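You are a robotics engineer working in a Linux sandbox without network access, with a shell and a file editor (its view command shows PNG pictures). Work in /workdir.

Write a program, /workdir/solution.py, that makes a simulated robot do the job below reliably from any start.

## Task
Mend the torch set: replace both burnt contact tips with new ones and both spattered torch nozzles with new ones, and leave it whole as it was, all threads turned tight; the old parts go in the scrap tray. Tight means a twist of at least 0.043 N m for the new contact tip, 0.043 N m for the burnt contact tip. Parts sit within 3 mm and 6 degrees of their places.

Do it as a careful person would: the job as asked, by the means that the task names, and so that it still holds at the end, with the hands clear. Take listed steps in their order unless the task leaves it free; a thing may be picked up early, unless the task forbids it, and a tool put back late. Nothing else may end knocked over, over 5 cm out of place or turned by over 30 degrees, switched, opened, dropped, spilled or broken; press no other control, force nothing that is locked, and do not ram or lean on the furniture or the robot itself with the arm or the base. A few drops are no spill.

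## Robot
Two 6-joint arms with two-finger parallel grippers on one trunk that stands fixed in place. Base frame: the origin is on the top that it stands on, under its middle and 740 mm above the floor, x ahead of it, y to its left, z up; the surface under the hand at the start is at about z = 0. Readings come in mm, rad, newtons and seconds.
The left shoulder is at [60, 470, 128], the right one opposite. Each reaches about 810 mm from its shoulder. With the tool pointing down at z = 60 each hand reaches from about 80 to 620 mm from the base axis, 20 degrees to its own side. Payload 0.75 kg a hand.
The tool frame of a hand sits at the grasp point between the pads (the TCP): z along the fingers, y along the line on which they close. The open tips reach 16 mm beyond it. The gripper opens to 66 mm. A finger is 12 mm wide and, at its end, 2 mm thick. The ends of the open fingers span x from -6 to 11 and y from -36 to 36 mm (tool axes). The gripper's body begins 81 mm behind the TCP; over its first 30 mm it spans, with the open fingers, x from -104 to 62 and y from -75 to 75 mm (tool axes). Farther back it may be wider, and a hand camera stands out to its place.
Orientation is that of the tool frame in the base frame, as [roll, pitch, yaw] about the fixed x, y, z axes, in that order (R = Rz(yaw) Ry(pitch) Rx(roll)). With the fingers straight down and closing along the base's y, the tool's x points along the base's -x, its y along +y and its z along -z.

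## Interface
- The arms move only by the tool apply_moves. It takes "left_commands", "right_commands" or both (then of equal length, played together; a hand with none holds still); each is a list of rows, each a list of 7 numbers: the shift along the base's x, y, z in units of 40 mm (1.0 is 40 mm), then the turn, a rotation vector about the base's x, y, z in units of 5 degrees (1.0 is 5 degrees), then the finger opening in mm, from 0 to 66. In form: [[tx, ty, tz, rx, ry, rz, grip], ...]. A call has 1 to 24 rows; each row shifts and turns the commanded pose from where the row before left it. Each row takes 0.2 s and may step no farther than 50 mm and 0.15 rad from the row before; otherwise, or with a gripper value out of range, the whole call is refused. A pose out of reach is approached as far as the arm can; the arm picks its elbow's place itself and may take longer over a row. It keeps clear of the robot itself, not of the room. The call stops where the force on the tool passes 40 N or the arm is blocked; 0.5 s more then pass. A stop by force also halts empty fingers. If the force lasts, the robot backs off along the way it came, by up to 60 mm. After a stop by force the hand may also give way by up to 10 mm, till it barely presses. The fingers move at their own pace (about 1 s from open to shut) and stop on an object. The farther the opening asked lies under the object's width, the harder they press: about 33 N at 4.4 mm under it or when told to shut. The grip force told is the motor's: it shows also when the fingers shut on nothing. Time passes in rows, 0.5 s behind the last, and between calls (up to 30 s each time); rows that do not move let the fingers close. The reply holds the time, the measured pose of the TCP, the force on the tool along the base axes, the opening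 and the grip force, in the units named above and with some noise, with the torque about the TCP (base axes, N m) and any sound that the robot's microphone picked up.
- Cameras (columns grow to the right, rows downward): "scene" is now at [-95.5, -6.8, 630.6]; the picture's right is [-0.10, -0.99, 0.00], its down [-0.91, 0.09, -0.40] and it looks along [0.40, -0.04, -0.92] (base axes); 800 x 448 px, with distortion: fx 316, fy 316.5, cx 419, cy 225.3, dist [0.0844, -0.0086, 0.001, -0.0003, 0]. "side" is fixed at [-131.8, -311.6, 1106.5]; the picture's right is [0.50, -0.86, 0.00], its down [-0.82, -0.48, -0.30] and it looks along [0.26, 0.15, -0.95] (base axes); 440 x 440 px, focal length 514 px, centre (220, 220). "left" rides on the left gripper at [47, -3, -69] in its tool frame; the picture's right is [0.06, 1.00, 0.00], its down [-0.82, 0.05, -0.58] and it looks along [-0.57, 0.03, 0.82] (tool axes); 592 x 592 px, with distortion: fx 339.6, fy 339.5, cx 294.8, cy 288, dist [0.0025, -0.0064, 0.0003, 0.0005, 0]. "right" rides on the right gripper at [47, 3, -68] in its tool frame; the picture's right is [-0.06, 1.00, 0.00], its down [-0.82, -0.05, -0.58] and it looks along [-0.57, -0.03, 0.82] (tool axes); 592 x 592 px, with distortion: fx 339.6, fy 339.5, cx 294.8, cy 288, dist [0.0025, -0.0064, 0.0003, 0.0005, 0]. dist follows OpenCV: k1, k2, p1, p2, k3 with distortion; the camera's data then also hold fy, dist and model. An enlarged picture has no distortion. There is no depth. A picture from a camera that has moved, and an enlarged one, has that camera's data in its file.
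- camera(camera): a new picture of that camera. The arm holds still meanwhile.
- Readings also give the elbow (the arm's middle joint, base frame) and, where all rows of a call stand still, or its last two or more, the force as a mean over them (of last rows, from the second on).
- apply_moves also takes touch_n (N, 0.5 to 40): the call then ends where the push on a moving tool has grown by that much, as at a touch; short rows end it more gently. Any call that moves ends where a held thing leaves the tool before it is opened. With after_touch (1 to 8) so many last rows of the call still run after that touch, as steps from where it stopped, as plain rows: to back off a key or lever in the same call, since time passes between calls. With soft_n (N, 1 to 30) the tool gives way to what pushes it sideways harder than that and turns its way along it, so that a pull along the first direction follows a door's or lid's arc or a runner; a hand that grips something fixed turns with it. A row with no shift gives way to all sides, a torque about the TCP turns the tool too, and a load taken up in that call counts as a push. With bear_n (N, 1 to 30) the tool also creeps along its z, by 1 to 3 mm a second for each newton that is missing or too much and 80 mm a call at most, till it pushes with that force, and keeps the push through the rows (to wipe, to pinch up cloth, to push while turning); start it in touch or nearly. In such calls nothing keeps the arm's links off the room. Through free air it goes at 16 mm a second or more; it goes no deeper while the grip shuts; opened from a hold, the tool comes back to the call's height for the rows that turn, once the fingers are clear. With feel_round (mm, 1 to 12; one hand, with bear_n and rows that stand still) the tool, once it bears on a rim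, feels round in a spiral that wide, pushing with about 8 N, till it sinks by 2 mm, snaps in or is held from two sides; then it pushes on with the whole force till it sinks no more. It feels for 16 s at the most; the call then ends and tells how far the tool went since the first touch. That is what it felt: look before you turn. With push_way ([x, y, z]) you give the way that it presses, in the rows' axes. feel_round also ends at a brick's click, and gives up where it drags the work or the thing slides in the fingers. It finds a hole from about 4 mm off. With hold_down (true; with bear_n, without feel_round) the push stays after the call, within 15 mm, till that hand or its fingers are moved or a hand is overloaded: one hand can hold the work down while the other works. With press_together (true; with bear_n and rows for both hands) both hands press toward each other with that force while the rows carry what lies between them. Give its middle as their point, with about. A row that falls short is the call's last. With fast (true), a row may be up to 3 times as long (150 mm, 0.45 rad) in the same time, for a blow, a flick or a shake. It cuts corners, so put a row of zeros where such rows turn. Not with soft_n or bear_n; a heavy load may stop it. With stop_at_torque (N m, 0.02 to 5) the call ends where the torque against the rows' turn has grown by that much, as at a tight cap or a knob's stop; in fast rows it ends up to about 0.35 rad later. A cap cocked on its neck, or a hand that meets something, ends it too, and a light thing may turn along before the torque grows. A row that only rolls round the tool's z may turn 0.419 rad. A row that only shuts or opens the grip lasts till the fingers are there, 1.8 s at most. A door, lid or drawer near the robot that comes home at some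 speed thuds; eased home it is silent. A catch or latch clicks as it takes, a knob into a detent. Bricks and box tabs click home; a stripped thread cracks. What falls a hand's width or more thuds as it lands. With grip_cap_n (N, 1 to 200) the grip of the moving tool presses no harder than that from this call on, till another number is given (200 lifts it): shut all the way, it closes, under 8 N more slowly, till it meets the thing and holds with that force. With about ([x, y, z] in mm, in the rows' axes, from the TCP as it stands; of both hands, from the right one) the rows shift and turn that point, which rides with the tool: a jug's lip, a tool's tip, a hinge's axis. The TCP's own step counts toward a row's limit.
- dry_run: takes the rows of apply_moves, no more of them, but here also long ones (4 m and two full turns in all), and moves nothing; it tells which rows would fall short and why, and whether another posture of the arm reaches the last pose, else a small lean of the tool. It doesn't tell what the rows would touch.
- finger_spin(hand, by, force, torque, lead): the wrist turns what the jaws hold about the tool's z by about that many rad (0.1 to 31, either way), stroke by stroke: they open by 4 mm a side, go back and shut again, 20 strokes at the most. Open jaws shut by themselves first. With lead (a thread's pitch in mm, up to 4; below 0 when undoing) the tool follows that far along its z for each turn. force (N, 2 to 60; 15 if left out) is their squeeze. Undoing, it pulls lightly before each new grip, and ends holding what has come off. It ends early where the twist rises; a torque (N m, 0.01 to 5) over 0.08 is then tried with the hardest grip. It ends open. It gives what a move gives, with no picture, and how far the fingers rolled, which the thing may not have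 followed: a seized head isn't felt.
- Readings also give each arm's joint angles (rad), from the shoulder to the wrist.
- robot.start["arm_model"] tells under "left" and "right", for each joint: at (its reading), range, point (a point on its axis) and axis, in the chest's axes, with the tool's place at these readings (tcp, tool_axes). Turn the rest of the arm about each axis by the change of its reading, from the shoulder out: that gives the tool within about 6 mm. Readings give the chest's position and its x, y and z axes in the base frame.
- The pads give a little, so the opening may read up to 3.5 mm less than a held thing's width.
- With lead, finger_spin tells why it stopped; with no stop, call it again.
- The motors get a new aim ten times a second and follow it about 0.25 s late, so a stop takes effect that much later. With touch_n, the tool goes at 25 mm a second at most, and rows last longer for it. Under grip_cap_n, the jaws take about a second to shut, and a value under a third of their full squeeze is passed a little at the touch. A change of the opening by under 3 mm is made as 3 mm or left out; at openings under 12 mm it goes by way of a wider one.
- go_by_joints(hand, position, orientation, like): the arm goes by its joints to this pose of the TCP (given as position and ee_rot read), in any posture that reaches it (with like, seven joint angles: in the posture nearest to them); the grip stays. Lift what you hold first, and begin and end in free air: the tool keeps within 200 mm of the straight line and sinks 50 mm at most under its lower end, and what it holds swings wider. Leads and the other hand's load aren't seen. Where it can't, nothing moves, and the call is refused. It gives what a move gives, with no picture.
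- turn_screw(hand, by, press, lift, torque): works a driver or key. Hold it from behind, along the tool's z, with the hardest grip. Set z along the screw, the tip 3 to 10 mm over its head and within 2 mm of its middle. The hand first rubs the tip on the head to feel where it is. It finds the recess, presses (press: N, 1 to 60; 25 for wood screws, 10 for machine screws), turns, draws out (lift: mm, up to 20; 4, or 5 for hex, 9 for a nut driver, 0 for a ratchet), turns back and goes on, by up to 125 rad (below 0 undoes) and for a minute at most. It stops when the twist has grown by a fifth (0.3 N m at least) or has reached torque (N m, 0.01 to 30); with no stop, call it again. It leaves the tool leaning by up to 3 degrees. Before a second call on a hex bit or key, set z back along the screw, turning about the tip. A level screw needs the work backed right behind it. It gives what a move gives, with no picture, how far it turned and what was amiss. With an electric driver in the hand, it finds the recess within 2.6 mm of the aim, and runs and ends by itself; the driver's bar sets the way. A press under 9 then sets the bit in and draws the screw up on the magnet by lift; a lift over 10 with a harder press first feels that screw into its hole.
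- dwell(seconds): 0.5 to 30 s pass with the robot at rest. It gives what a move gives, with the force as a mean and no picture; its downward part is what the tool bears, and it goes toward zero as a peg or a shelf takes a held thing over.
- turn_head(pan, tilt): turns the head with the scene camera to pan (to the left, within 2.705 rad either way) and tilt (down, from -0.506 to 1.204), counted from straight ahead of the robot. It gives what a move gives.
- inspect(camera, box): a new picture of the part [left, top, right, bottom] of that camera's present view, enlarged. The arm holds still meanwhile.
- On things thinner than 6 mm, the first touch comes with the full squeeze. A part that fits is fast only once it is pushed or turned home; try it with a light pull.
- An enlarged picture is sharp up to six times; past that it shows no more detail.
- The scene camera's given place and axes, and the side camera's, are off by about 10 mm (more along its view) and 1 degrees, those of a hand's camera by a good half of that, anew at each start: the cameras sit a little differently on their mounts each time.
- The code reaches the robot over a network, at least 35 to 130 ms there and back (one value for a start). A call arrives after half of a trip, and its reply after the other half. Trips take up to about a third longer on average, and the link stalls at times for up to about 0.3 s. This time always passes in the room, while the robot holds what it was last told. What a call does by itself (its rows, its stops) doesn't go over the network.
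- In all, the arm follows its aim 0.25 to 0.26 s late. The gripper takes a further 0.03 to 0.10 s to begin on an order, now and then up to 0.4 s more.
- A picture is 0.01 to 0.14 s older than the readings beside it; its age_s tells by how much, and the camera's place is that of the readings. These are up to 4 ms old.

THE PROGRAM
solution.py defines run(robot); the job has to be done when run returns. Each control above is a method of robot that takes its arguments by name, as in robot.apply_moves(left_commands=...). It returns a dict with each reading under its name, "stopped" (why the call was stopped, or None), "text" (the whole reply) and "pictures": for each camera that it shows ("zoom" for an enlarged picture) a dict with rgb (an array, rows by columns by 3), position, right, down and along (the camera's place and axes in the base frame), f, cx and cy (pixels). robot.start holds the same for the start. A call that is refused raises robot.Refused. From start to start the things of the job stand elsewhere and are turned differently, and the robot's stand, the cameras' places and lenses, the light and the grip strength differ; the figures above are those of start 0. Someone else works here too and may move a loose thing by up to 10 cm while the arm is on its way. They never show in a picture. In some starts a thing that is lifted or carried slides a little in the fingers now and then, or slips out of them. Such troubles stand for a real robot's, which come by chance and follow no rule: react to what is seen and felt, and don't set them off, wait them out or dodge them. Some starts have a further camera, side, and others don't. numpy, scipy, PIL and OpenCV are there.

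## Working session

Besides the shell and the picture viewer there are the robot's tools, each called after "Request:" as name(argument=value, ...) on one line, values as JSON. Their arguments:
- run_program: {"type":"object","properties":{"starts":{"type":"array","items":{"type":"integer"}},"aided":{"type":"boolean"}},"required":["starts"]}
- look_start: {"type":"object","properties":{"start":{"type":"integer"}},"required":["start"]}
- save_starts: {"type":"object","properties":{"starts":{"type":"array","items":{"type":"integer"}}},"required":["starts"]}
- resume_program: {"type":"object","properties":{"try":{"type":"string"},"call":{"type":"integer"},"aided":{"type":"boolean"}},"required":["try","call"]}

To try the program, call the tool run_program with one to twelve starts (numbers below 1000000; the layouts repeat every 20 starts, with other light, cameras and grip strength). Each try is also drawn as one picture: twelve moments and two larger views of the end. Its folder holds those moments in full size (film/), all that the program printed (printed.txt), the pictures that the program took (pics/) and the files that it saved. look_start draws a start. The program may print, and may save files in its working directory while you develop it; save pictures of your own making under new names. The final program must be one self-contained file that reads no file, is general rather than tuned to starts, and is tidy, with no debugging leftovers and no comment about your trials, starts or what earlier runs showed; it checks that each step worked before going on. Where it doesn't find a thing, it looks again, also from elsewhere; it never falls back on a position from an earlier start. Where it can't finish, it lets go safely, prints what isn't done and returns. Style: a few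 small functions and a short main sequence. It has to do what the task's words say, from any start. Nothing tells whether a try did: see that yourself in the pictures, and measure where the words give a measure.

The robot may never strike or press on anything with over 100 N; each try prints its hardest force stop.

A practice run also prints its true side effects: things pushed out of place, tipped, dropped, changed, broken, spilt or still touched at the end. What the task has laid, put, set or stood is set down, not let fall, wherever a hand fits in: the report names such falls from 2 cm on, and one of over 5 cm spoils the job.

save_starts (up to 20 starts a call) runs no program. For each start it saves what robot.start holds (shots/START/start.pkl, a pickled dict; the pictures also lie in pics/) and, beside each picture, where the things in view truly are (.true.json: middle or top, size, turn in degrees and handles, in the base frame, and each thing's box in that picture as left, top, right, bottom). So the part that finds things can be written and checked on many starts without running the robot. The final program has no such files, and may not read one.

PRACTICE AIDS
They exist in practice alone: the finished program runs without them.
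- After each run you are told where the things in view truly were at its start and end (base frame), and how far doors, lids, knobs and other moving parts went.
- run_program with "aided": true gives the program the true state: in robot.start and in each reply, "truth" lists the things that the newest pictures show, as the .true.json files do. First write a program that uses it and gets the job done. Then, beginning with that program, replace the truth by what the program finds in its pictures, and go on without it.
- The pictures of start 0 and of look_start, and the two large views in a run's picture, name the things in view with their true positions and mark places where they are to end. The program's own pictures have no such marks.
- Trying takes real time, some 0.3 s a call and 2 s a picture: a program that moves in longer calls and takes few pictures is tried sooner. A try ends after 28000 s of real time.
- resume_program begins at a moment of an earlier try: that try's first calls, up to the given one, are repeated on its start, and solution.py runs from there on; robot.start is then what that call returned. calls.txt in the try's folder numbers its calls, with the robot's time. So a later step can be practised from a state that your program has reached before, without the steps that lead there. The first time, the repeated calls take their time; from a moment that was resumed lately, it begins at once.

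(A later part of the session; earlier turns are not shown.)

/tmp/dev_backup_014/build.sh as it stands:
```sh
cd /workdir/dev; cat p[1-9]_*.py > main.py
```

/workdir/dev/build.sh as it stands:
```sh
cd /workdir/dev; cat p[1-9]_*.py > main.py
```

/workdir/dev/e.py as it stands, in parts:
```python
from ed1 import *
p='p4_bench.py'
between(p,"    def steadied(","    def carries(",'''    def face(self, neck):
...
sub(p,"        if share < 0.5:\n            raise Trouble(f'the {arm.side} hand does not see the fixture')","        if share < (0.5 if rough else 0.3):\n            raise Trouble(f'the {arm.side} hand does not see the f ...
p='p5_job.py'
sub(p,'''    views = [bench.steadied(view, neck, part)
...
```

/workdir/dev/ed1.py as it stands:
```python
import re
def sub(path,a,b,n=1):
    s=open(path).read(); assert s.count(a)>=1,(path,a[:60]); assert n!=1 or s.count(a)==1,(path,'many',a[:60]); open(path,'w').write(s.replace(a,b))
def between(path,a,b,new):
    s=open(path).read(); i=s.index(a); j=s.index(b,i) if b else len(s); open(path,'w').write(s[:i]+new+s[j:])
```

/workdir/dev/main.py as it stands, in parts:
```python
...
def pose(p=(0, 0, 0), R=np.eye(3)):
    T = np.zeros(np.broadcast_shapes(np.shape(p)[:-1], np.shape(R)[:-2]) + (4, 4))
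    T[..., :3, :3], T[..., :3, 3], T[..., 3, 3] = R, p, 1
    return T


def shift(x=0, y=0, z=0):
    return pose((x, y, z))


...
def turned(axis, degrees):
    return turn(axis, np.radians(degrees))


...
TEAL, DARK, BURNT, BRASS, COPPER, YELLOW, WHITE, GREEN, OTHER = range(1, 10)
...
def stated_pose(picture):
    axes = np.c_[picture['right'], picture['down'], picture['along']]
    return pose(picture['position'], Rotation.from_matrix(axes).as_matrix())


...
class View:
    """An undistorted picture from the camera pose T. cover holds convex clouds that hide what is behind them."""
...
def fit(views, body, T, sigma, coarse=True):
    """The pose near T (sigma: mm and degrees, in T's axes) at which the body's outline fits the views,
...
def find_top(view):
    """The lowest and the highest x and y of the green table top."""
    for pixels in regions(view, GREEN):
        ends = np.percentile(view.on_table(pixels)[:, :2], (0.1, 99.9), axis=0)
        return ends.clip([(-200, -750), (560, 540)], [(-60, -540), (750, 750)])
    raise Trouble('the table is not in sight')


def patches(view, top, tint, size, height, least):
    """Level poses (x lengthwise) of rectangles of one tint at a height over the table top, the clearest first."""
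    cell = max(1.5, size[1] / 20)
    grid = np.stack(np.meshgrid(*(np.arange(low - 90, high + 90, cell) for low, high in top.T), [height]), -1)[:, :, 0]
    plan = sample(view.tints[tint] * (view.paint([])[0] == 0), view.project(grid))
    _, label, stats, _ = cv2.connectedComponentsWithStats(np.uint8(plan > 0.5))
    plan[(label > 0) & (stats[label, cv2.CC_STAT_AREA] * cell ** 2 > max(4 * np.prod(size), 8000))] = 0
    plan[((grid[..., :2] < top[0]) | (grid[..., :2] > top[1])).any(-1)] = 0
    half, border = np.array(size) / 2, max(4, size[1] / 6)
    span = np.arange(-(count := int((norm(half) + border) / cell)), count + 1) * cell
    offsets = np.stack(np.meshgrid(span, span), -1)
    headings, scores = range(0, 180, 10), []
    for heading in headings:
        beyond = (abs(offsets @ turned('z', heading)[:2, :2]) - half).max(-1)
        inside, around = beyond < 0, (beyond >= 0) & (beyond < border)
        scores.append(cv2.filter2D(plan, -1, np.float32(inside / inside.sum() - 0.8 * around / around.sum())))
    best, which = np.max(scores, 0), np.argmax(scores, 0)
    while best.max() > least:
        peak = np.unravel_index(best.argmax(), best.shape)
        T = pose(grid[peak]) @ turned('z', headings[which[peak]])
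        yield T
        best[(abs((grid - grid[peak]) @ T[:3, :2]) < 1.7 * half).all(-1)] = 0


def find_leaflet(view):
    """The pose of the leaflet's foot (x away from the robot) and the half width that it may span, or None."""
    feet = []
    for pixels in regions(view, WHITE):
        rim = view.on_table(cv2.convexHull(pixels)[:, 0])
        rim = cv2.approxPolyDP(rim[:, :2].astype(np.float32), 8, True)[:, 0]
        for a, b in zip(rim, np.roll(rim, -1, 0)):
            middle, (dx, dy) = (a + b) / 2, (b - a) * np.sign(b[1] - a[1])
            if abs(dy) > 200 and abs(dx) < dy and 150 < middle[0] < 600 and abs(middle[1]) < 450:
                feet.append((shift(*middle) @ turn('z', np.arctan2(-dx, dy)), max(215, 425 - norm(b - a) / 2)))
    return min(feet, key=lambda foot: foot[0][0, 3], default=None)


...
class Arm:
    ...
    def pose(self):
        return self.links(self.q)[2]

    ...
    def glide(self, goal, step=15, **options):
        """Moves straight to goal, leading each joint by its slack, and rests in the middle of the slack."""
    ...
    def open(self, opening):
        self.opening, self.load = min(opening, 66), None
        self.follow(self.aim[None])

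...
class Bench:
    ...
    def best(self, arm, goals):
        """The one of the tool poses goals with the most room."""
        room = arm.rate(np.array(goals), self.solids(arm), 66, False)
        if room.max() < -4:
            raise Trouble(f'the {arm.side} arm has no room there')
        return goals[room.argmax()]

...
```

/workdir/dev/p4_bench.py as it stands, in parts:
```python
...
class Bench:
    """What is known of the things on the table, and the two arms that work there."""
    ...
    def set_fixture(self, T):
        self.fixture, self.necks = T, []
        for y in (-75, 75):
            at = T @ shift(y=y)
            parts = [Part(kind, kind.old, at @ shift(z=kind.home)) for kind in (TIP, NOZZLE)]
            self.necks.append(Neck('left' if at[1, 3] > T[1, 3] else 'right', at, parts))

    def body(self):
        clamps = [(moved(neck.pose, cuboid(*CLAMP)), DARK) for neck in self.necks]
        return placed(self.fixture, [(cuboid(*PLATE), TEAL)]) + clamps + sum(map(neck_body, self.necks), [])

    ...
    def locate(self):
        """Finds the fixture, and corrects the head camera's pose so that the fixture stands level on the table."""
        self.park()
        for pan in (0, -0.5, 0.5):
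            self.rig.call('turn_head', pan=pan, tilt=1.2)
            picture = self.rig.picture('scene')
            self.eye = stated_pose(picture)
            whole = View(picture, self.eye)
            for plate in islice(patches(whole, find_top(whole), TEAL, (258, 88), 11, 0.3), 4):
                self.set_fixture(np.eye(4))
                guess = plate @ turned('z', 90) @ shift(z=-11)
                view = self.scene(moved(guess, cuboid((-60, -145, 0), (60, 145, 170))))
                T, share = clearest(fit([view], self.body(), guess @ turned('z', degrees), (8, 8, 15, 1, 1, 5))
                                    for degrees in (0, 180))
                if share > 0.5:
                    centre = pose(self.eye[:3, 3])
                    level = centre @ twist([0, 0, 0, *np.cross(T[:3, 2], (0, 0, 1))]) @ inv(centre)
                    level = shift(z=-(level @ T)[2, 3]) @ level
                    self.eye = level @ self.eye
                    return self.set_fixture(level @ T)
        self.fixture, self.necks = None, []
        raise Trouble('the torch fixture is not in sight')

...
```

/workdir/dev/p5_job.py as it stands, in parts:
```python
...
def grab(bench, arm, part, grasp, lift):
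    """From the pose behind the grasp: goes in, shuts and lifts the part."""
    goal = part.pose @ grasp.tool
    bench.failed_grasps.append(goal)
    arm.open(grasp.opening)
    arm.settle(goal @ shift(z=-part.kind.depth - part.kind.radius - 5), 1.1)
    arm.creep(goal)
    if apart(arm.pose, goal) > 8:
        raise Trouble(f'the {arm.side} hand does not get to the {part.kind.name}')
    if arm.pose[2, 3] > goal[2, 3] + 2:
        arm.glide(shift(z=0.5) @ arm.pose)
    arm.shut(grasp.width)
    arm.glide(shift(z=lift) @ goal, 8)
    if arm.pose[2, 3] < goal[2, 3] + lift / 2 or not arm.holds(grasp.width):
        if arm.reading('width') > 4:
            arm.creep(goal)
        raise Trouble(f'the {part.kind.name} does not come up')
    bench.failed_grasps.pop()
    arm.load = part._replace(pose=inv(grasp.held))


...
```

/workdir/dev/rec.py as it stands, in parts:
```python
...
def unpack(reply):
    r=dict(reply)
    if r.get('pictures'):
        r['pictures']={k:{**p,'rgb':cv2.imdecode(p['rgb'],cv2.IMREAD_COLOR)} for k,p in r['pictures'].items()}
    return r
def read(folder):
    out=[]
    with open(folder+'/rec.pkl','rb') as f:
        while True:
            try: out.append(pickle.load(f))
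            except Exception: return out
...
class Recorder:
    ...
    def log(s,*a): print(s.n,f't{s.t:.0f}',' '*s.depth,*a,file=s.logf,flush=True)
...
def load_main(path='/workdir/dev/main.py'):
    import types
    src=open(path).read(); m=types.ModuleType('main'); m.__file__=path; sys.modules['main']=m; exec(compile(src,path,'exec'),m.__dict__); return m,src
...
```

Request:
run_program(starts=[312,313,314,315,316,317,318,319], aided=true)

```text
start 312: the program ran to its end; ended at 970 s after 581 calls; force stops 0; side effects: none; picture: runs/035_start312/film.png
truly, at the start (base frame, mm): new contact tip middle [100.0, -97.0, 5.0], turned -87.0 degrees; new torch nozzle middle [39.0, -224.0, 13.0], turned 15.0 degrees; new contact tip middle [247.0, -170.0, 5.0], turned -21.0 degrees; new torch nozzle middle [190.0, -192.0, 20.0], turned 124.0 degrees; burnt contact tip middle [197.0, 65.0, 149.0], turned -90.0 degrees; burnt contact tip middle [197.0, -85.0, 149.0], turned -90.0 degrees; spattered torch nozzle middle [197.0, 65.0, 135.0], turned -90.0 degrees; spattered torch nozzle middle [197.0, -85.0, 135.0], turned -90.0 degrees; scrap tray top [134.0, 229.0, 4.0], turned -64.0 degrees; torch neck leaflet middle [423.0, -50.0, 133.0], turned -84.0 degrees; scrap tray middle [134.0, 229.0, 15.0], turned -64.0 degrees
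truly, at the end (base frame, mm): new contact tip middle [197.0, 65.0, 149.0], turned -95.0 degrees; new torch nozzle middle [198.0, -85.0, 135.0], turned -159.0 degrees; new contact tip middle [197.0, -85.0, 149.0], turned -43.0 degrees; new torch nozzle middle [197.0, 65.0, 135.0], turned -127.0 degrees; burnt contact tip middle [98.0, 211.0, 20.0], turned 128.0 degrees; burnt contact tip middle [201.0, 207.0, 20.0], turned 2.0 degrees; spattered torch nozzle middle [118.0, 172.0, 34.0], turned -120.0 degrees; spattered torch nozzle middle [139.0, 229.0, 34.0], turned -114.0 degrees; scrap tray top [134.0, 228.0, 4.0], turned -64.0 degrees; scrap tray middle [134.0, 228.0, 15.0], turned -64.0 degrees; tripod work light middle [149.0, 906.0, -40.0], turned 90.0 degrees

start 313: the program ran to its end; ended at 1071 s after 626 calls; force stops 0; side effects: none; picture: runs/035_start313/film.png
truly, at the start (base frame, mm): new contact tip middle [32.0, -85.0, 5.0], turned -130.0 degrees; new torch nozzle middle [115.0, -2.0, 13.0], turned -163.0 degrees; new contact tip middle [104.0, -116.0, 5.0], turned 22.0 degrees; new torch nozzle middle [244.0, -253.0, 13.0], turned 81.0 degrees; burnt contact tip middle [197.0, 65.0, 149.0], turned -90.0 degrees; burnt contact tip middle [197.0, -85.0, 149.0], turned -90.0 degrees; spattered torch nozzle middle [197.0, 65.0, 135.0], turned -90.0 degrees; spattered torch nozzle middle [197.0, -85.0, 135.0], turned -90.0 degrees; scrap tray top [243.0, 282.0, 4.0], turned -117.0 degrees; torch neck leaflet middle [507.0, -42.0, 133.0], turned -91.0 degrees; scrap tray middle [243.0, 282.0, 15.0], turned -117.0 degrees
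truly, at the end (base frame, mm): new contact tip middle [197.0, 65.0, 149.0], turned -95.0 degrees; new torch nozzle middle [197.0, -85.0, 135.0], turned -32.0 degrees; new contact tip middle [197.0, -85.0, 149.0], turned -78.0 degrees; new torch nozzle middle [197.0, 65.0, 135.0], turned 65.0 degrees; burnt contact tip middle [187.0, 266.0, 20.0], turned 162.0 degrees; burnt contact tip middle [251.0, 286.0, 20.0], turned 35.0 degrees; spattered torch nozzle middle [270.0, 227.0, 34.0], turned -90.0 degrees; spattered torch nozzle middle [311.0, 305.0, 34.0], turned -124.0 degrees; scrap tray top [244.0, 282.0, 4.0], turned -117.0 degrees; scrap tray middle [244.0, 282.0, 15.0], turned -117.0 degrees; tripod work light middle [149.0, 906.0, -40.0], turned 90.0 degrees
renew: the nozzle is no longer where it was

start 314: the program ran to its end; ended at 1050 s after 697 calls; force stops 0; side effects: none; picture: runs/035_start314/film.png
truly, at the start (base frame, mm): new contact tip middle [79.0, 23.0, 5.0], turned -30.0 degrees; new torch nozzle middle [183.0, -78.0, 23.0], turned -31.0 degrees; new contact tip middle [18.0, -235.0, 5.0], turned -176.0 degrees; new torch nozzle middle [83.0, -317.0, 27.0], turned 129.0 degrees; burnt contact tip middle [147.0, 15.0, 149.0], turned -90.0 degrees; burnt contact tip middle [147.0, -135.0, 149.0], turned -90.0 degrees; spattered torch nozzle middle [147.0, 15.0, 135.0], turned -90.0 degrees; spattered torch nozzle middle [147.0, -135.0, 135.0], turned -90.0 degrees; scrap tray top [144.0, 269.0, 4.0], turned -70.0 degrees; scrap tray middle [144.0, 269.0, 15.0], turned -70.0 degrees; tripod work light middle [99.0, 856.0, -40.0], turned 90.0 degrees
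truly, at the end (base frame, mm): new contact tip middle [147.0, 15.0, 149.0], turned 56.0 degrees; new torch nozzle middle [147.0, 15.0, 135.0], turned -10.0 degrees; new contact tip middle [147.0, -135.0, 149.0], turned -62.0 degrees; new torch nozzle middle [147.0, -135.0, 135.0], turned -27.0 degrees; burnt contact tip middle [208.0, 242.0, 20.0], turned 35.0 degrees; burnt contact tip middle [178.0, 328.0, 20.0], turned 6.0 degrees; spattered torch nozzle middle [122.0, 213.0, 34.0], turned 32.0 degrees; spattered torch nozzle middle [192.0, 290.0, 34.0], turned 122.0 degrees; scrap tray top [144.0, 269.0, 4.0], turned -70.0 degrees; scrap tray middle [144.0, 269.0, 15.0], turned -70.0 degrees; tripod work light middle [99.0, 856.0, -40.0], turned 90.0 degrees

start 315: the program ran to its end; ended at 1062 s after 590 calls; force stops 0; side effects: none; picture: runs/035_start315/film.png
truly, at the start (base frame, mm): new contact tip middle [142.0, 44.0, 5.0], turned 131.0 degrees; new torch nozzle middle [225.0, -194.0, 13.0], turned 62.0 degrees; new contact tip middle [57.0, -305.0, 5.0], turned -167.0 degrees; new torch nozzle middle [248.0, -372.0, 13.0], turned -46.0 degrees; burnt contact tip middle [197.0, 65.0, 149.0], turned -90.0 degrees; burnt contact tip middle [197.0, -85.0, 149.0], turned -90.0 degrees; spattered torch nozzle middle [197.0, 65.0, 135.0], turned -90.0 degrees; spattered torch nozzle middle [197.0, -85.0, 135.0], turned -90.0 degrees; scrap tray top [109.0, 251.0, 4.0], turned -97.0 degrees; torch neck leaflet middle [374.0, -10.0, 133.0], turned -85.0 degrees; scrap tray middle [109.0, 251.0, 15.0], turned -97.0 degrees
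truly, at the end (base frame, mm): new contact tip middle [197.0, 65.0, 149.0], turned 129.0 degrees; new torch nozzle middle [197.0, -85.0, 135.0], turned -116.0 degrees; new contact tip middle [197.0, -85.0, 149.0], turned -87.0 degrees; new torch nozzle middle [197.0, 65.0, 135.0], turned -111.0 degrees; burnt contact tip middle [67.0, 253.0, 20.0], turned -18.0 degrees; burnt contact tip middle [152.0, 196.0, 20.0], turned 92.0 degrees; spattered torch nozzle middle [105.0, 201.0, 34.0], turned 0.0 degrees; spattered torch nozzle middle [156.0, 241.0, 34.0], turned -148.0 degrees; scrap tray top [109.0, 250.0, 4.0], turned -97.0 degrees; scrap tray middle [109.0, 250.0, 15.0], turned -97.0 degrees; tripod work light middle [149.0, 906.0, -40.0], turned 90.0 degrees

start 316: the program ran to its end; ended at 63 s after 86 calls; force stops 0; side effects: none; picture: runs/035_start316/film.png
truly, at the start (base frame, mm): new contact tip middle [216.0, -358.0, 5.0], turned -51.0 degrees; new torch nozzle middle [9.0, -96.0, 13.0], turned 101.0 degrees; new contact tip middle [48.0, -82.0, 5.0], turned 136.0 degrees; new torch nozzle middle [115.0, -136.0, 22.0], turned 114.0 degrees; burnt contact tip middle [147.0, 15.0, 149.0], turned -90.0 degrees; burnt contact tip middle [147.0, -135.0, 149.0], turned -90.0 degrees; spattered torch nozzle middle [147.0, 15.0, 135.0], turned -90.0 degrees; spattered torch nozzle middle [147.0, -135.0, 135.0], turned -90.0 degrees; scrap tray top [25.0, 247.0, 4.0], turned -85.0 degrees; torch neck leaflet middle [394.0, -161.0, 133.0], turned -75.0 degrees; tripod work light middle [99.0, 856.0, -40.0], turned 90.0 degrees
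truly, at the end (base frame, mm): new contact tip middle [216.0, -358.0, 5.0], turned -51.0 degrees; new torch nozzle middle [9.0, -96.0, 13.0], turned 101.0 degrees; new contact tip middle [48.0, -82.0, 5.0], turned 136.0 degrees; new torch nozzle middle [115.0, -136.0, 22.0], turned 114.0 degrees; burnt contact tip middle [147.0, 15.0, 149.0], turned -90.0 degrees; burnt contact tip middle [147.0, -135.0, 149.0], turned -90.0 degrees; spattered torch nozzle middle [147.0, 15.0, 135.0], turned -90.0 degrees; spattered torch nozzle middle [147.0, -135.0, 135.0], turned -90.0 degrees; scrap tray top [25.0, 247.0, 4.0], turned -85.0 degrees; torch neck leaflet middle [394.0, -161.0, 133.0], turned -75.0 degrees; tripod work light middle [99.0, 856.0, -40.0], turned 90.0 degrees
prepare: the torch fixture is not in sight
prepare: the torch fixture is not in sight
prepare: the torch fixture is not in sight
prepare: the torch fixture is not in sight
prepare: the torch fixture is not in sight
prepare: the torch fixture is not in sight
Not done: scrap the right nozzle.
Not done: scrap the left nozzle.
Not done: scrap the right contact tip.
Not done: scrap the left contact tip.
Not done: renew the right contact tip.
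Not done: renew the left contact tip.
Not done: renew the right nozzle.
Not done: renew the left nozzle.

start 317: the program ran to its end; ended at 1000 s after 582 calls; force stops 0; side effects: none; picture: runs/035_start317/film.png
truly, at the start (base frame, mm): new contact tip middle [66.0, -136.0, 5.0], turned 166.0 degrees; new torch nozzle middle [161.0, -86.0, 23.0], turned -73.0 degrees; new contact tip middle [36.0, -212.0, 5.0], turned 82.0 degrees; new torch nozzle middle [87.0, -70.0, 17.0], turned -123.0 degrees; burnt contact tip middle [147.0, 15.0, 149.0], turned -90.0 degrees; burnt contact tip middle [147.0, -135.0, 149.0], turned -90.0 degrees; spattered torch nozzle middle [147.0, 15.0, 135.0], turned -90.0 degrees; spattered torch nozzle middle [147.0, -135.0, 135.0], turned -90.0 degrees; scrap tray top [139.0, 227.0, 4.0], turned -128.0 degrees; tripod work light middle [99.0, 856.0, -40.0], turned 90.0 degrees; scrap tray middle [139.0, 227.0, 15.0], turned -128.0 degrees
truly, at the end (base frame, mm): new contact tip middle [147.0, 15.0, 149.0], turned -142.0 degrees; new torch nozzle middle [147.0, 15.0, 135.0], turned -89.0 degrees; new contact tip middle [147.0, -135.0, 149.0], turned -64.0 degrees; new torch nozzle middle [147.0, -135.0, 135.0], turned -28.0 degrees; burnt contact tip middle [117.0, 196.0, 20.0], turned 157.0 degrees; burnt contact tip middle [208.0, 237.0, 20.0], turned 7.0 degrees; spattered torch nozzle middle [154.0, 168.0, 34.0], turned 31.0 degrees; spattered torch nozzle middle [144.0, 230.0, 34.0], turned -1.0 degrees; scrap tray top [139.0, 227.0, 4.0], turned -128.0 degrees; tripod work light middle [99.0, 856.0, -40.0], turned 90.0 degrees; scrap tray middle [139.0, 227.0, 15.0], turned -128.0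 degrees

start 318: the program ran to its end; ended at 1004 s after 576 calls; force stops 0; side effects: none; picture: runs/035_start318/film.png
truly, at the start (base frame, mm): new contact tip middle [58.0, -144.0, 5.0], turned -147.0 degrees; new torch nozzle middle [219.0, -172.0, 12.0], turned -154.0 degrees; new contact tip middle [244.0, -226.0, 5.0], turned 163.0 degrees; new torch nozzle middle [178.0, -9.0, 23.0], turned 179.0 degrees; burnt contact tip middle [197.0, 65.0, 149.0], turned -90.0 degrees; burnt contact tip middle [197.0, -85.0, 149.0], turned -90.0 degrees; spattered torch nozzle middle [197.0, 65.0, 135.0], turned -90.0 degrees; spattered torch nozzle middle [197.0, -85.0, 135.0], turned -90.0 degrees; scrap tray top [118.0, 243.0, 4.0], turned -59.0 degrees; torch neck leaflet middle [448.0, -78.0, 133.0], turned -101.0 degrees; scrap tray middle [118.0, 243.0, 15.0], turned -59.0 degrees
truly, at the end (base frame, mm): new contact tip middle [197.0, 65.0, 149.0], turned -126.0 degrees; new torch nozzle middle [197.0, -85.0, 135.0], turned -135.0 degrees; new contact tip middle [197.0, -85.0, 149.0], turned 163.0 degrees; new torch nozzle middle [197.0, 65.0, 135.0], turned 55.0 degrees; burnt contact tip middle [144.0, 204.0, 20.0], turned 133.0 degrees; burnt contact tip middle [162.0, 268.0, 20.0], turned -21.0 degrees; spattered torch nozzle middle [186.0, 230.0, 34.0], turned -91.0 degrees; spattered torch nozzle middle [84.0, 220.0, 34.0], turned -29.0 degrees; scrap tray top [118.0, 243.0, 4.0], turned -59.0 degrees; tripod work light middle [149.0, 906.0, -40.0], turned 90.0 degrees; scrap tray middle [118.0, 243.0, 15.0], turned -59.0 degrees

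start 319: the program ran to its end; ended at 1157 s after 673 calls; force stops 0; side effects: none; picture: runs/035_start319/film.png
truly, at the start (base frame, mm): new contact tip middle [206.0, -350.0, 5.0], turned 17.0 degrees; new torch nozzle middle [142.0, -58.0, 23.0], turned -50.0 degrees; new contact tip middle [165.0, -197.0, 5.0], turned -91.0 degrees; new torch nozzle middle [122.0, -170.0, 23.0], turned -2.0 degrees; burnt contact tip middle [147.0, 15.0, 149.0], turned -90.0 degrees; burnt contact tip middle [147.0, -135.0, 149.0], turned -90.0 degrees; spattered torch nozzle middle [147.0, 15.0, 135.0], turned -90.0 degrees; spattered torch nozzle middle [147.0, -135.0, 135.0], turned -90.0 degrees; scrap tray top [106.0, 256.0, 4.0], turned -79.0 degrees; scrap tray middle [106.0, 256.0, 15.0], turned -79.0 degrees; tripod work light middle [99.0, 856.0, -40.0], turned 90.0 degrees
truly, at the end (base frame, mm): new contact tip middle [147.0, -135.0, 149.0], turned -92.0 degrees; new torch nozzle middle [147.0, 15.0, 135.0], turned 139.0 degrees; new contact tip middle [147.0, 15.0, 149.0], turned -79.0 degrees; new torch nozzle middle [147.0, -135.0, 135.0], turned 133.0 degrees; burnt contact tip middle [168.0, 221.0, 20.0], turned 154.0 degrees; burnt contact tip middle [122.0, 212.0, 20.0], turned -21.0 degrees; spattered torch nozzle middle [78.0, 206.0, 34.0], turned -118.0 degrees; spattered torch nozzle middle [157.0, 269.0, 34.0], turned 121.0 degrees; scrap tray top [106.0, 256.0, 4.0], turned -79.0 degrees; tripod work light middle [99.0, 856.0, -40.0], turned 90.0 degrees; scrap tray middle [106.0, 256.0, 15.0], turned -79.0 degrees
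renew: the contact tip is no longer where it was
```

```bash
cd /workdir; head -24 runs/035_start316/log.txt | cut -c1-170; ls runs/035_start316/pics | head -20; cat dev/t64.out; cd dev; python3 - <<'E'
import rec,cv2,numpy as np
m,_=rec.load_main()
R=rec.read('/workdir/runs/035_start316')
ps=[(i,rec.unpack(r)['pictures']) for i,(n,k,r) in enumerate(R) if r.get('pictures') and n in('camera','inspect')]
print([(i,list(p)) for i,p in ps[:8]])
ims=[]
for i,p in ps[:2]:
    p=list(p.values())[0]; v=m.View(p,m.stated_pose(p))
    t=np.dstack([v.tints[m.TEAL],v.tints[m.GREEN]*.6,v.tints[m.BRASS]])*255
    ims.append(np.hstack([np.uint8(v.rgb[...,::-1]),np.uint8(t)]))
cv2.imwrite('m.png',np.vstack([cv2.resize(i,(1400,392)) for i in ims]))
E
```

```text
0 t0  > prepare 
0 t0   > locate 
0 t0    > travel right [ 260. -470.  335.] z [-0.  0. -1.] q [-0.  -0.5  1.6  0.   2.  -0. ]
3 t4     glide r [ 260. -470.  335.] miss [-1.9  0.3  1.5] 0.5 dq [-0. -8.  0.  2.  1. -4.] F [-1.0, -0.2, -2.0]
6 t5    fit 0.24 [ 2.  -8.5 27.4  0.6  0.4 -0.4] at [153.6   4.5  27.4]
6 t5    fit 0.26 [-11.5   8.6  26.8  -0.7  -0.6  -0.4] at [144.2   4.6  26.8]
7 t5    fit 0.14 [-1.6 -5.4 20.2  0.5 -0.  -5.6] at [ 423.7 -315.2   20.2]
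7 t5    fit 0.16 [ 5.   0.5 -1.3  0.  -0.6 -5.3] at [ 428.6 -318.7   -1.3]
8 t5    fit 0.07 [ 1.4  8.2 15.4 -0.2  0.5  6.8] at [ 238.3 -103.6   15.4]
8 t5    fit 0.13 [13.1 -5.1 19.8 -0.5  0.4  9. ] at [237.7 -88.7  19.8]
11 t9    fit 0.25 [ -2.7 -10.5  19.8  -0.3   0.3  -9.7] at [155.8   5.2  19.8]
11 t9    fit 0.27 [-6.4 11.9 18.6  0.1 -0.5 -9.8] at [146.5   5.1  18.6]
12 t9    fit 0.15 [-10.2  -7.5   9.1   0.4  -0.6  -5.5] at [ 426.  -298.6    9.1]
12 t9    fit 0.15 [ 6.9  4.6 -1.  -0.2  0.4 -5.4] at [ 423.8 -302.5   -1. ]
15 t12    fit 0.25 [-0.2 -8.9 22.8 -0.1  0.2 -0.1] at [157.9   0.8  22.8]
15 t12    fit 0.27 [-9.4  8.9 22.7  0.  -0.4 -0.1] at [148.3   0.9  22.7]
16 t12    fit 0.18 [  6.7 -16.9  37.2  -1.   -0.1  -4.8] at [ 414.1 -315.6   37.2]
16 t12    fit 0.16 [ 1.3  1.8  6.4 -0.3  0.3 -5.7] at [ 426.8 -327.1    6.4]
17 t12    fit 0.10 [ 1.1 13.8  0.9  0.1 -0.1  8.5] at [ 245.9 -104.     0.9]
17 t12    fit 0.09 [ 6.9 -6.8 16.2 -0.4  0.3  6.1] at [240.4 -94.9  16.2]
17 t12    TROUBLE locate the torch fixture is not in sight
17 t12  > prepare 
17 t12   > locate 
20 t15    fit 0.24 [ 2.4 -8.1 27.7 -0.1  0.3  0. ] at [153.4   4.3  27.7]
000_left.json
000_left.png
000_right.json
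000_right.png
000_scene.json
000_scene.png
000_side.json
000_side.png
006_scene.json
006_scene.png
007_zoom.json
007_zoom.png
008_zoom.json
008_zoom.png
009_zoom.json
009_zoom.png
011_scene.json
011_scene.png
012_zoom.json
012_zoom.png
874 calls, 20 empty
[(5, ['scene']), (6, ['zoom']), (7, ['zoom']), (8, ['zoom']), (10, ['scene']), (11, ['zoom']), (12, ['zoom']), (14, ['scene'])]
```

View /workdir/dev/m.png

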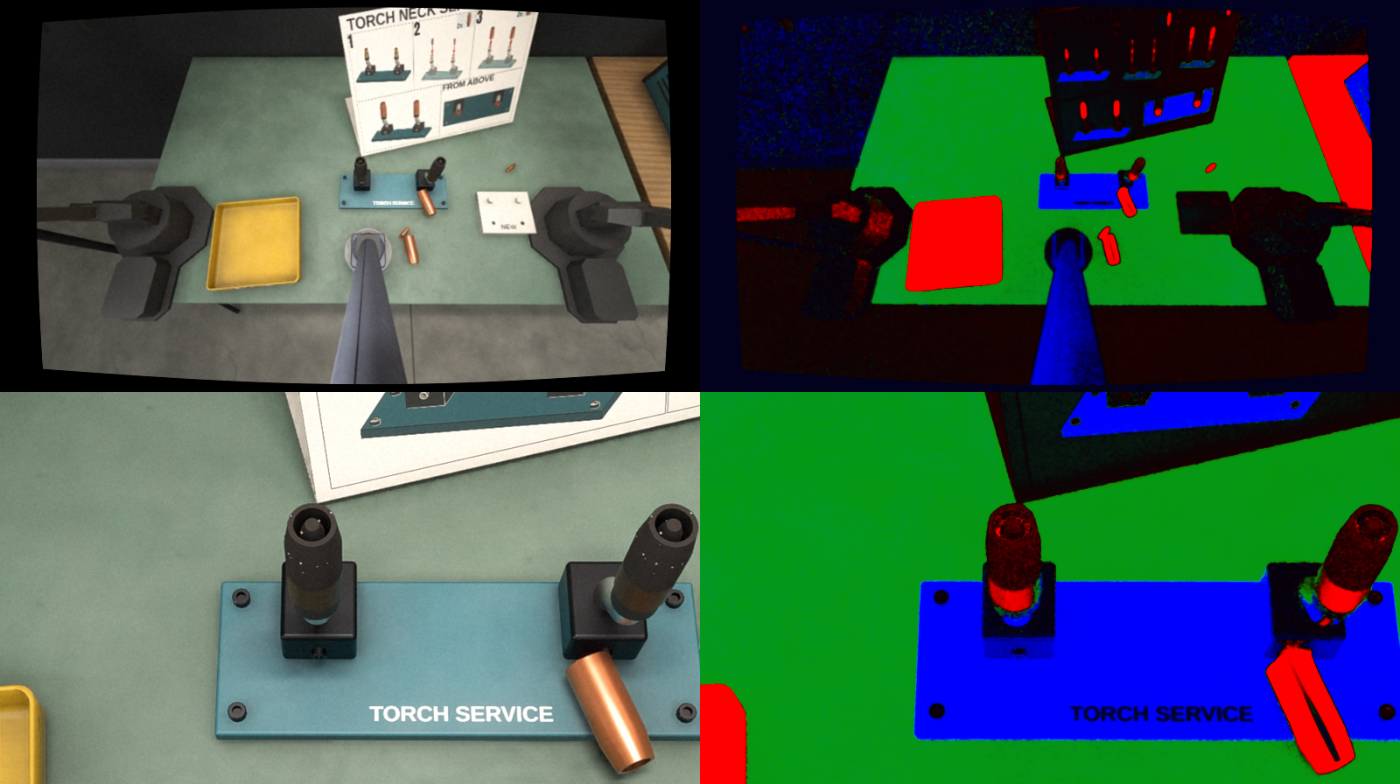

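```bash
cd /workdir/dev; cat > t65.py <<'E'
import rec,cv2,numpy as np
from itertools import islice
m,src=rec.load_main()
R=rec.read('/workdir/runs/035_start316')
p=rec.unpack(R[5][2])['pictures']['scene']; v=m.View(p,m.stated_pose(p)); top=m.find_top(v); print(top)
i=src.index('def patches'); j=src.index('def find_leaflet')
ns=dict(m.__dict__); exec(src[i:j].replace('    while best.max() > least:','    global B,PL,G; B=best.copy();PL=plan;G=grid\n    while best.max() > least:').replace('yield T','yield T,best[peak],headings[which[peak]]'),ns)
for T,s,h in islice(ns['patches'](v,top,m.TEAL,(258,88),11,.3),5): print(T[:3,3],s,h)
im=np.hstack([ns['PL'],ns['B'].clip(0,1)]).transpose()[::1]
a=np.hstack([np.rot90(ns['PL'].T,2),np.rot90(ns['B'].T.clip(0,1),2)])
cv2.imwrite('m.png',cv2.resize(np.uint8(a*255),None,fx=2,fy=2))
E
python3 t65.py
```

```text
[[-106.3 -692.8]
 [ 626.   557. ]]
[155.7  -4.   11. ] 0.52845746 90
[ 424.1 -320.8   11. ] 0.50175303 110
[ 230.5 -100.8   11. ] 0.30322716 170
```

View /workdir/dev/m.png

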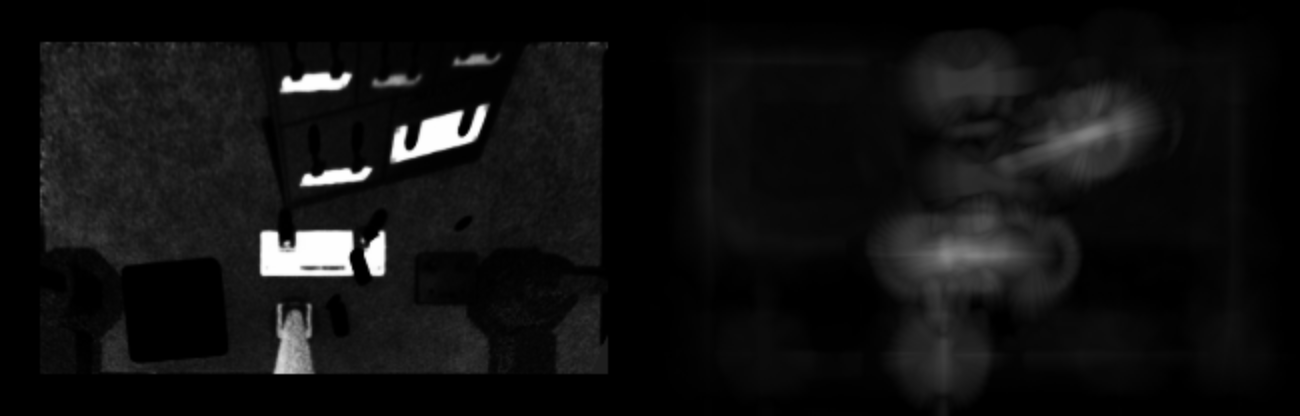

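```bash
cd /workdir/dev; python3 - <<'E'
from ed1 import sub, between
sub('p4_bench.py','''            for plate in islice(patches(whole, find_top(whole), TEAL, (258, 88), 11, 0.3), 4):
                self.set_fixture(np.eye(4))
                guess = plate @ turned('z', 90) @ shift(z=-11)
''','''            plates = islice(patches(whole, find_top(whole), TEAL, (258, 88), 11, 0.25), 4)
            for plate, offset in product(plates, (0, -25, 25, -50, 50, -75, 75)):
                self.set_fixture(np.eye(4))
                guess = plate @ shift(x=offset, z=-11) @ turned('z', 90)
''')
E
sh build.sh; ls ../shots | wc -l; cat > t66.py <<'E'
"""first guesses and shares of locate over all recorded tries; capture range of the fixture fit"""
import rec,glob,numpy as np,pickle,re
m,src=rec.load_main()
A=lambda s:np.array(s.split(),float)
rows=[]
for f in sorted(glob.glob('/workdir/runs/0[2-3]*/log.txt')):
    L=open(f).read().split('\n')[:60]
    try: i=next(k for k,l in enumerate(L) if '> survey' in l)
    except StopIteration: continue
    fits=[l for l in L[:i] if ' fit ' in l]
    if len(fits)<2: continue
    s=[float(l.split('fit ')[1].split()[0]) for l in fits[-2:]]; k=int(np.argmax(s))
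    rows.append((len(fits),max(s),min(s),*A(re.findall(r'\[([^\]]*)\]',fits[k-2])[0])))
R=np.array(rows); print(len(R)); print(np.percentile(R,(0,5,50,95,100),axis=0).round(2).tolist())
E
python3 t66.py; cat t64.out
```

```text
20
96
[[2.0, 0.73, 0.38, -17.3, -11.5, -24.4, -1.9, -1.3, -1.6], [2.0, 0.76, 0.41, -11.08, -5.7, -14.45, -0.8, -0.92, -0.8], [2.0, 0.82, 0.44, -1.6, -1.5, 2.15, 0.1, 0.1, 0.1], [2.5, 0.86, 0.45, 6.18, 1.3, 24.25, 1.0, 0.92, 0.7], [4.0, 0.87, 0.48, 8.9, 7.8, 31.7, 1.7, 1.6, 1.7]]
874 calls, 20 empty
```

```bash
cd /workdir; grep -h "creep" runs/035_*/log.txt | python3 -c "
import sys,re,numpy as np
R=np.array([[float(x) for s in re.findall(r'\[([^\]]*)\]',l) for x in s.replace(',',' ').split()] for l in sys.stdin])
print(len(R)); print('miss z',np.percentile(R[:,2],(0,5,50,95,100)),'miss xy',np.percentile(np.hypot(R[:,0],R[:,1]),(50,95,100)),'F',np.percentile(np.linalg.norm(R[:,3:],axis=1),(50,95,100)))"; grep -h "STOP" runs/035_*/log.txt | grep -v "twist\|torque" | cut -c1-200 | head -8;  grep -h "STOP" runs/035_*/log.txt | grep -v "twist\|torque" | wc -l; for f in runs/035_*/log.txt; do grep -A3 "STOP" $f | grep -B1 -A1 "glide" | grep "creep"; done | cut -c1-110 | head -40; python3 dev/t62.py 035 | head -4
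```

```text
92
miss z [-4.    -1.435  0.1    2.615  4.8  ] miss xy [1.20415946 2.37709599 3.20624391] F [ 1.56660909  5.17698222 10.09405766]
269 t447     STOP stopped in row 11 (right hand): the force on the tool changed by as much as was asked; the commanded pose now lies on the row's line, as far along as the tool got
502 t858    STOP stopped in row 2 (left hand): it sank and bears again, or is held from two sides; the commanded pose is now the measured one
284 t431     STOP stopped in row 11 (right hand): the force on the tool changed by as much as was asked; the commanded pose now lies on the row's line, as far along as the tool got
434 t607     STOP stopped in row 12 (left hand): the force on the tool changed by as much as was asked; the commanded pose now lies on the row's line, as far along as the tool got
458 t656     STOP stopped in row 11 (left hand): the force on the tool changed by as much as was asked; the commanded pose now lies on the row's line, as far along as the tool got
257 t456     STOP stopped in row 12 (right hand): the force on the tool changed by as much as was asked; the commanded pose now lies on the row's line, as far along as the tool got
360 t651    STOP stopped in row 21 (left hand): the force on the tool changed by as much as was asked; the commanded pose now lies on the row's line, as far along as the tool got
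375 t678     STOP stopped in row 12 (left hand): the force on the tool changed by as much as was asked; the commanded pose now lies on the row's line, as far along as the tool got
13
270 t447     creep r miss [1.1 0.9 3. ] F [-0.6, -0.3, -1.9]
285 t432     creep r miss [-0.4  0.8  2.1] F [0.5, -0.3, -0.3]
435 t608     creep l miss [0.3 1.  3.1] F [-0.3, 0.1, -0.8]
459 t657     creep l miss [-1.5  0.6  1.6] F [-1.2, 1.6, -1.3]
258 t456     creep r miss [-0.1  2.   0.9] F [2.0, -1.6, 3.8]
361 t652    creep l miss [ 1.2 -0.1  4.8] F [-0.8, -0.8, 0.4]
376 t680     creep l miss [ 0.4 -0.2  1.3] F [0.4, 0.8, -0.5]
355 t618     creep r miss [0.8 0.3 1.7] F [0.5, -1.4, -0.4]
281 t468     creep r miss [1.2 0.2 2.1] F [-1.8, -0.3, -0.8]
394 t677     creep r miss [ 0.8 -0.3  1.6] F [-0.5, 0.1, -0.7]
402 t696    creep r miss [-0.8  1.1  1.9] F [-0.9, -0.7, -1.9]
418 t722     creep r miss [0.3 0.3 1.5] F [0.1, -1.2, 3.3]
tip 16 fit z [-2.7 -2.5 -1.5 -1.  -0.2  1.4  1.5] miss [-0.8 -0.   0.8  1.6  2.1  3.   3.1] F [1.  1.7 2.2 4.  4.8 5.3]
 touching 3 corr None
nozzle 8 fit z [-2.2 -2.1 -1.9 -1.  -0.6  2.8  4.6] miss [-0.5 -0.5 -0.   0.1  0.4  1.4  1.8] F [1.2 2.  2.1 2.3 2.5 2.7]
 touching 0 corr None
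```

```bash
cd /workdir/dev; python3 - <<'E'
from ed1 import sub, between
sub('p4_bench.py','''                if share > 0.5:
                    centre''','''                if share > 0.6:
                    centre''')
sub('p5_job.py','''    if arm.pose[2, 3] > goal[2, 3] + 2:
        arm.glide(shift(z=0.5) @ arm.pose)
''','')
E
sh build.sh; cat > t67.py <<'E'
import rec,cv2,numpy as np
m,src=rec.load_main()
R=rec.read('/workdir/runs/035_start316')
class X: start=rec.unpack(R[0][2])
b=m.Bench(X); b.set_fixture(np.eye(4))
p=rec.unpack(R[5][2])['pictures']['scene']; eye=m.stated_pose(p)
v=m.View(rec.unpack(R[6][2])['pictures']['zoom'],eye)
for y in range(-110,0,10):
    g=m.shift(155.7,y,0)@m.turned('z',180)
    print(y,[(round(s,2),T[:3,3].round().tolist()) for T,s in (m.fit([v],b.body(),g@m.turned('z',d),(8,8,15,1,1,5)) for d in (0,180))])
E
python3 t67.py
```

```text
-110 [(np.float64(0.29), [153.0, -120.0, 28.0]), (np.float64(0.78), [144.0, -63.0, 26.0])]
-100 [(np.float64(0.39), [154.0, -63.0, 27.0]), (np.float64(0.78), [144.0, -63.0, 26.0])]
-90 [(np.float64(0.43), [157.0, -62.0, 21.0]), (np.float64(0.78), [144.0, -63.0, 26.0])]
-80 [(np.float64(0.43), [157.0, -62.0, 21.0]), (np.float64(0.78), [144.0, -63.0, 26.0])]
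-70 [(np.float64(0.43), [157.0, -62.0, 21.0]), (np.float64(0.78), [144.0, -63.0, 26.0])]
-60 [(np.float64(0.44), [157.0, -62.0, 20.0]), (np.float64(0.78), [144.0, -63.0, 26.0])]
-50 [(np.float64(0.43), [157.0, -62.0, 21.0]), (np.float64(0.78), [144.0, -63.0, 26.0])]
-40 [(np.float64(0.44), [157.0, -62.0, 20.0]), (np.float64(0.78), [144.0, -63.0, 26.0])]
-30 [(np.float64(0.44), [157.0, -62.0, 20.0]), (np.float64(0.78), [144.0, -63.0, 26.0])]
-20 [(np.float64(0.23), [154.0, -6.0, 27.0]), (np.float64(0.23), [145.0, -2.0, 26.0])]
-10 [(np.float64(0.24), [154.0, 5.0, 27.0]), (np.float64(0.26), [144.0, 5.0, 27.0])]
```

```bash
cd /workdir/dev; sed -i 's/(0, -25, 25, -50, 50, -75, 75)/(0, -40, 40, -80, 80)/' p4_bench.py; sh build.sh; grep -n "0, -40, 40" main.py
```

```text
835:            for plate, offset in product(plates, (0, -40, 40, -80, 80)):
1018:RELAY = range(-45, 46, 15), (0, -20, 20, -40, 40, 90)
```

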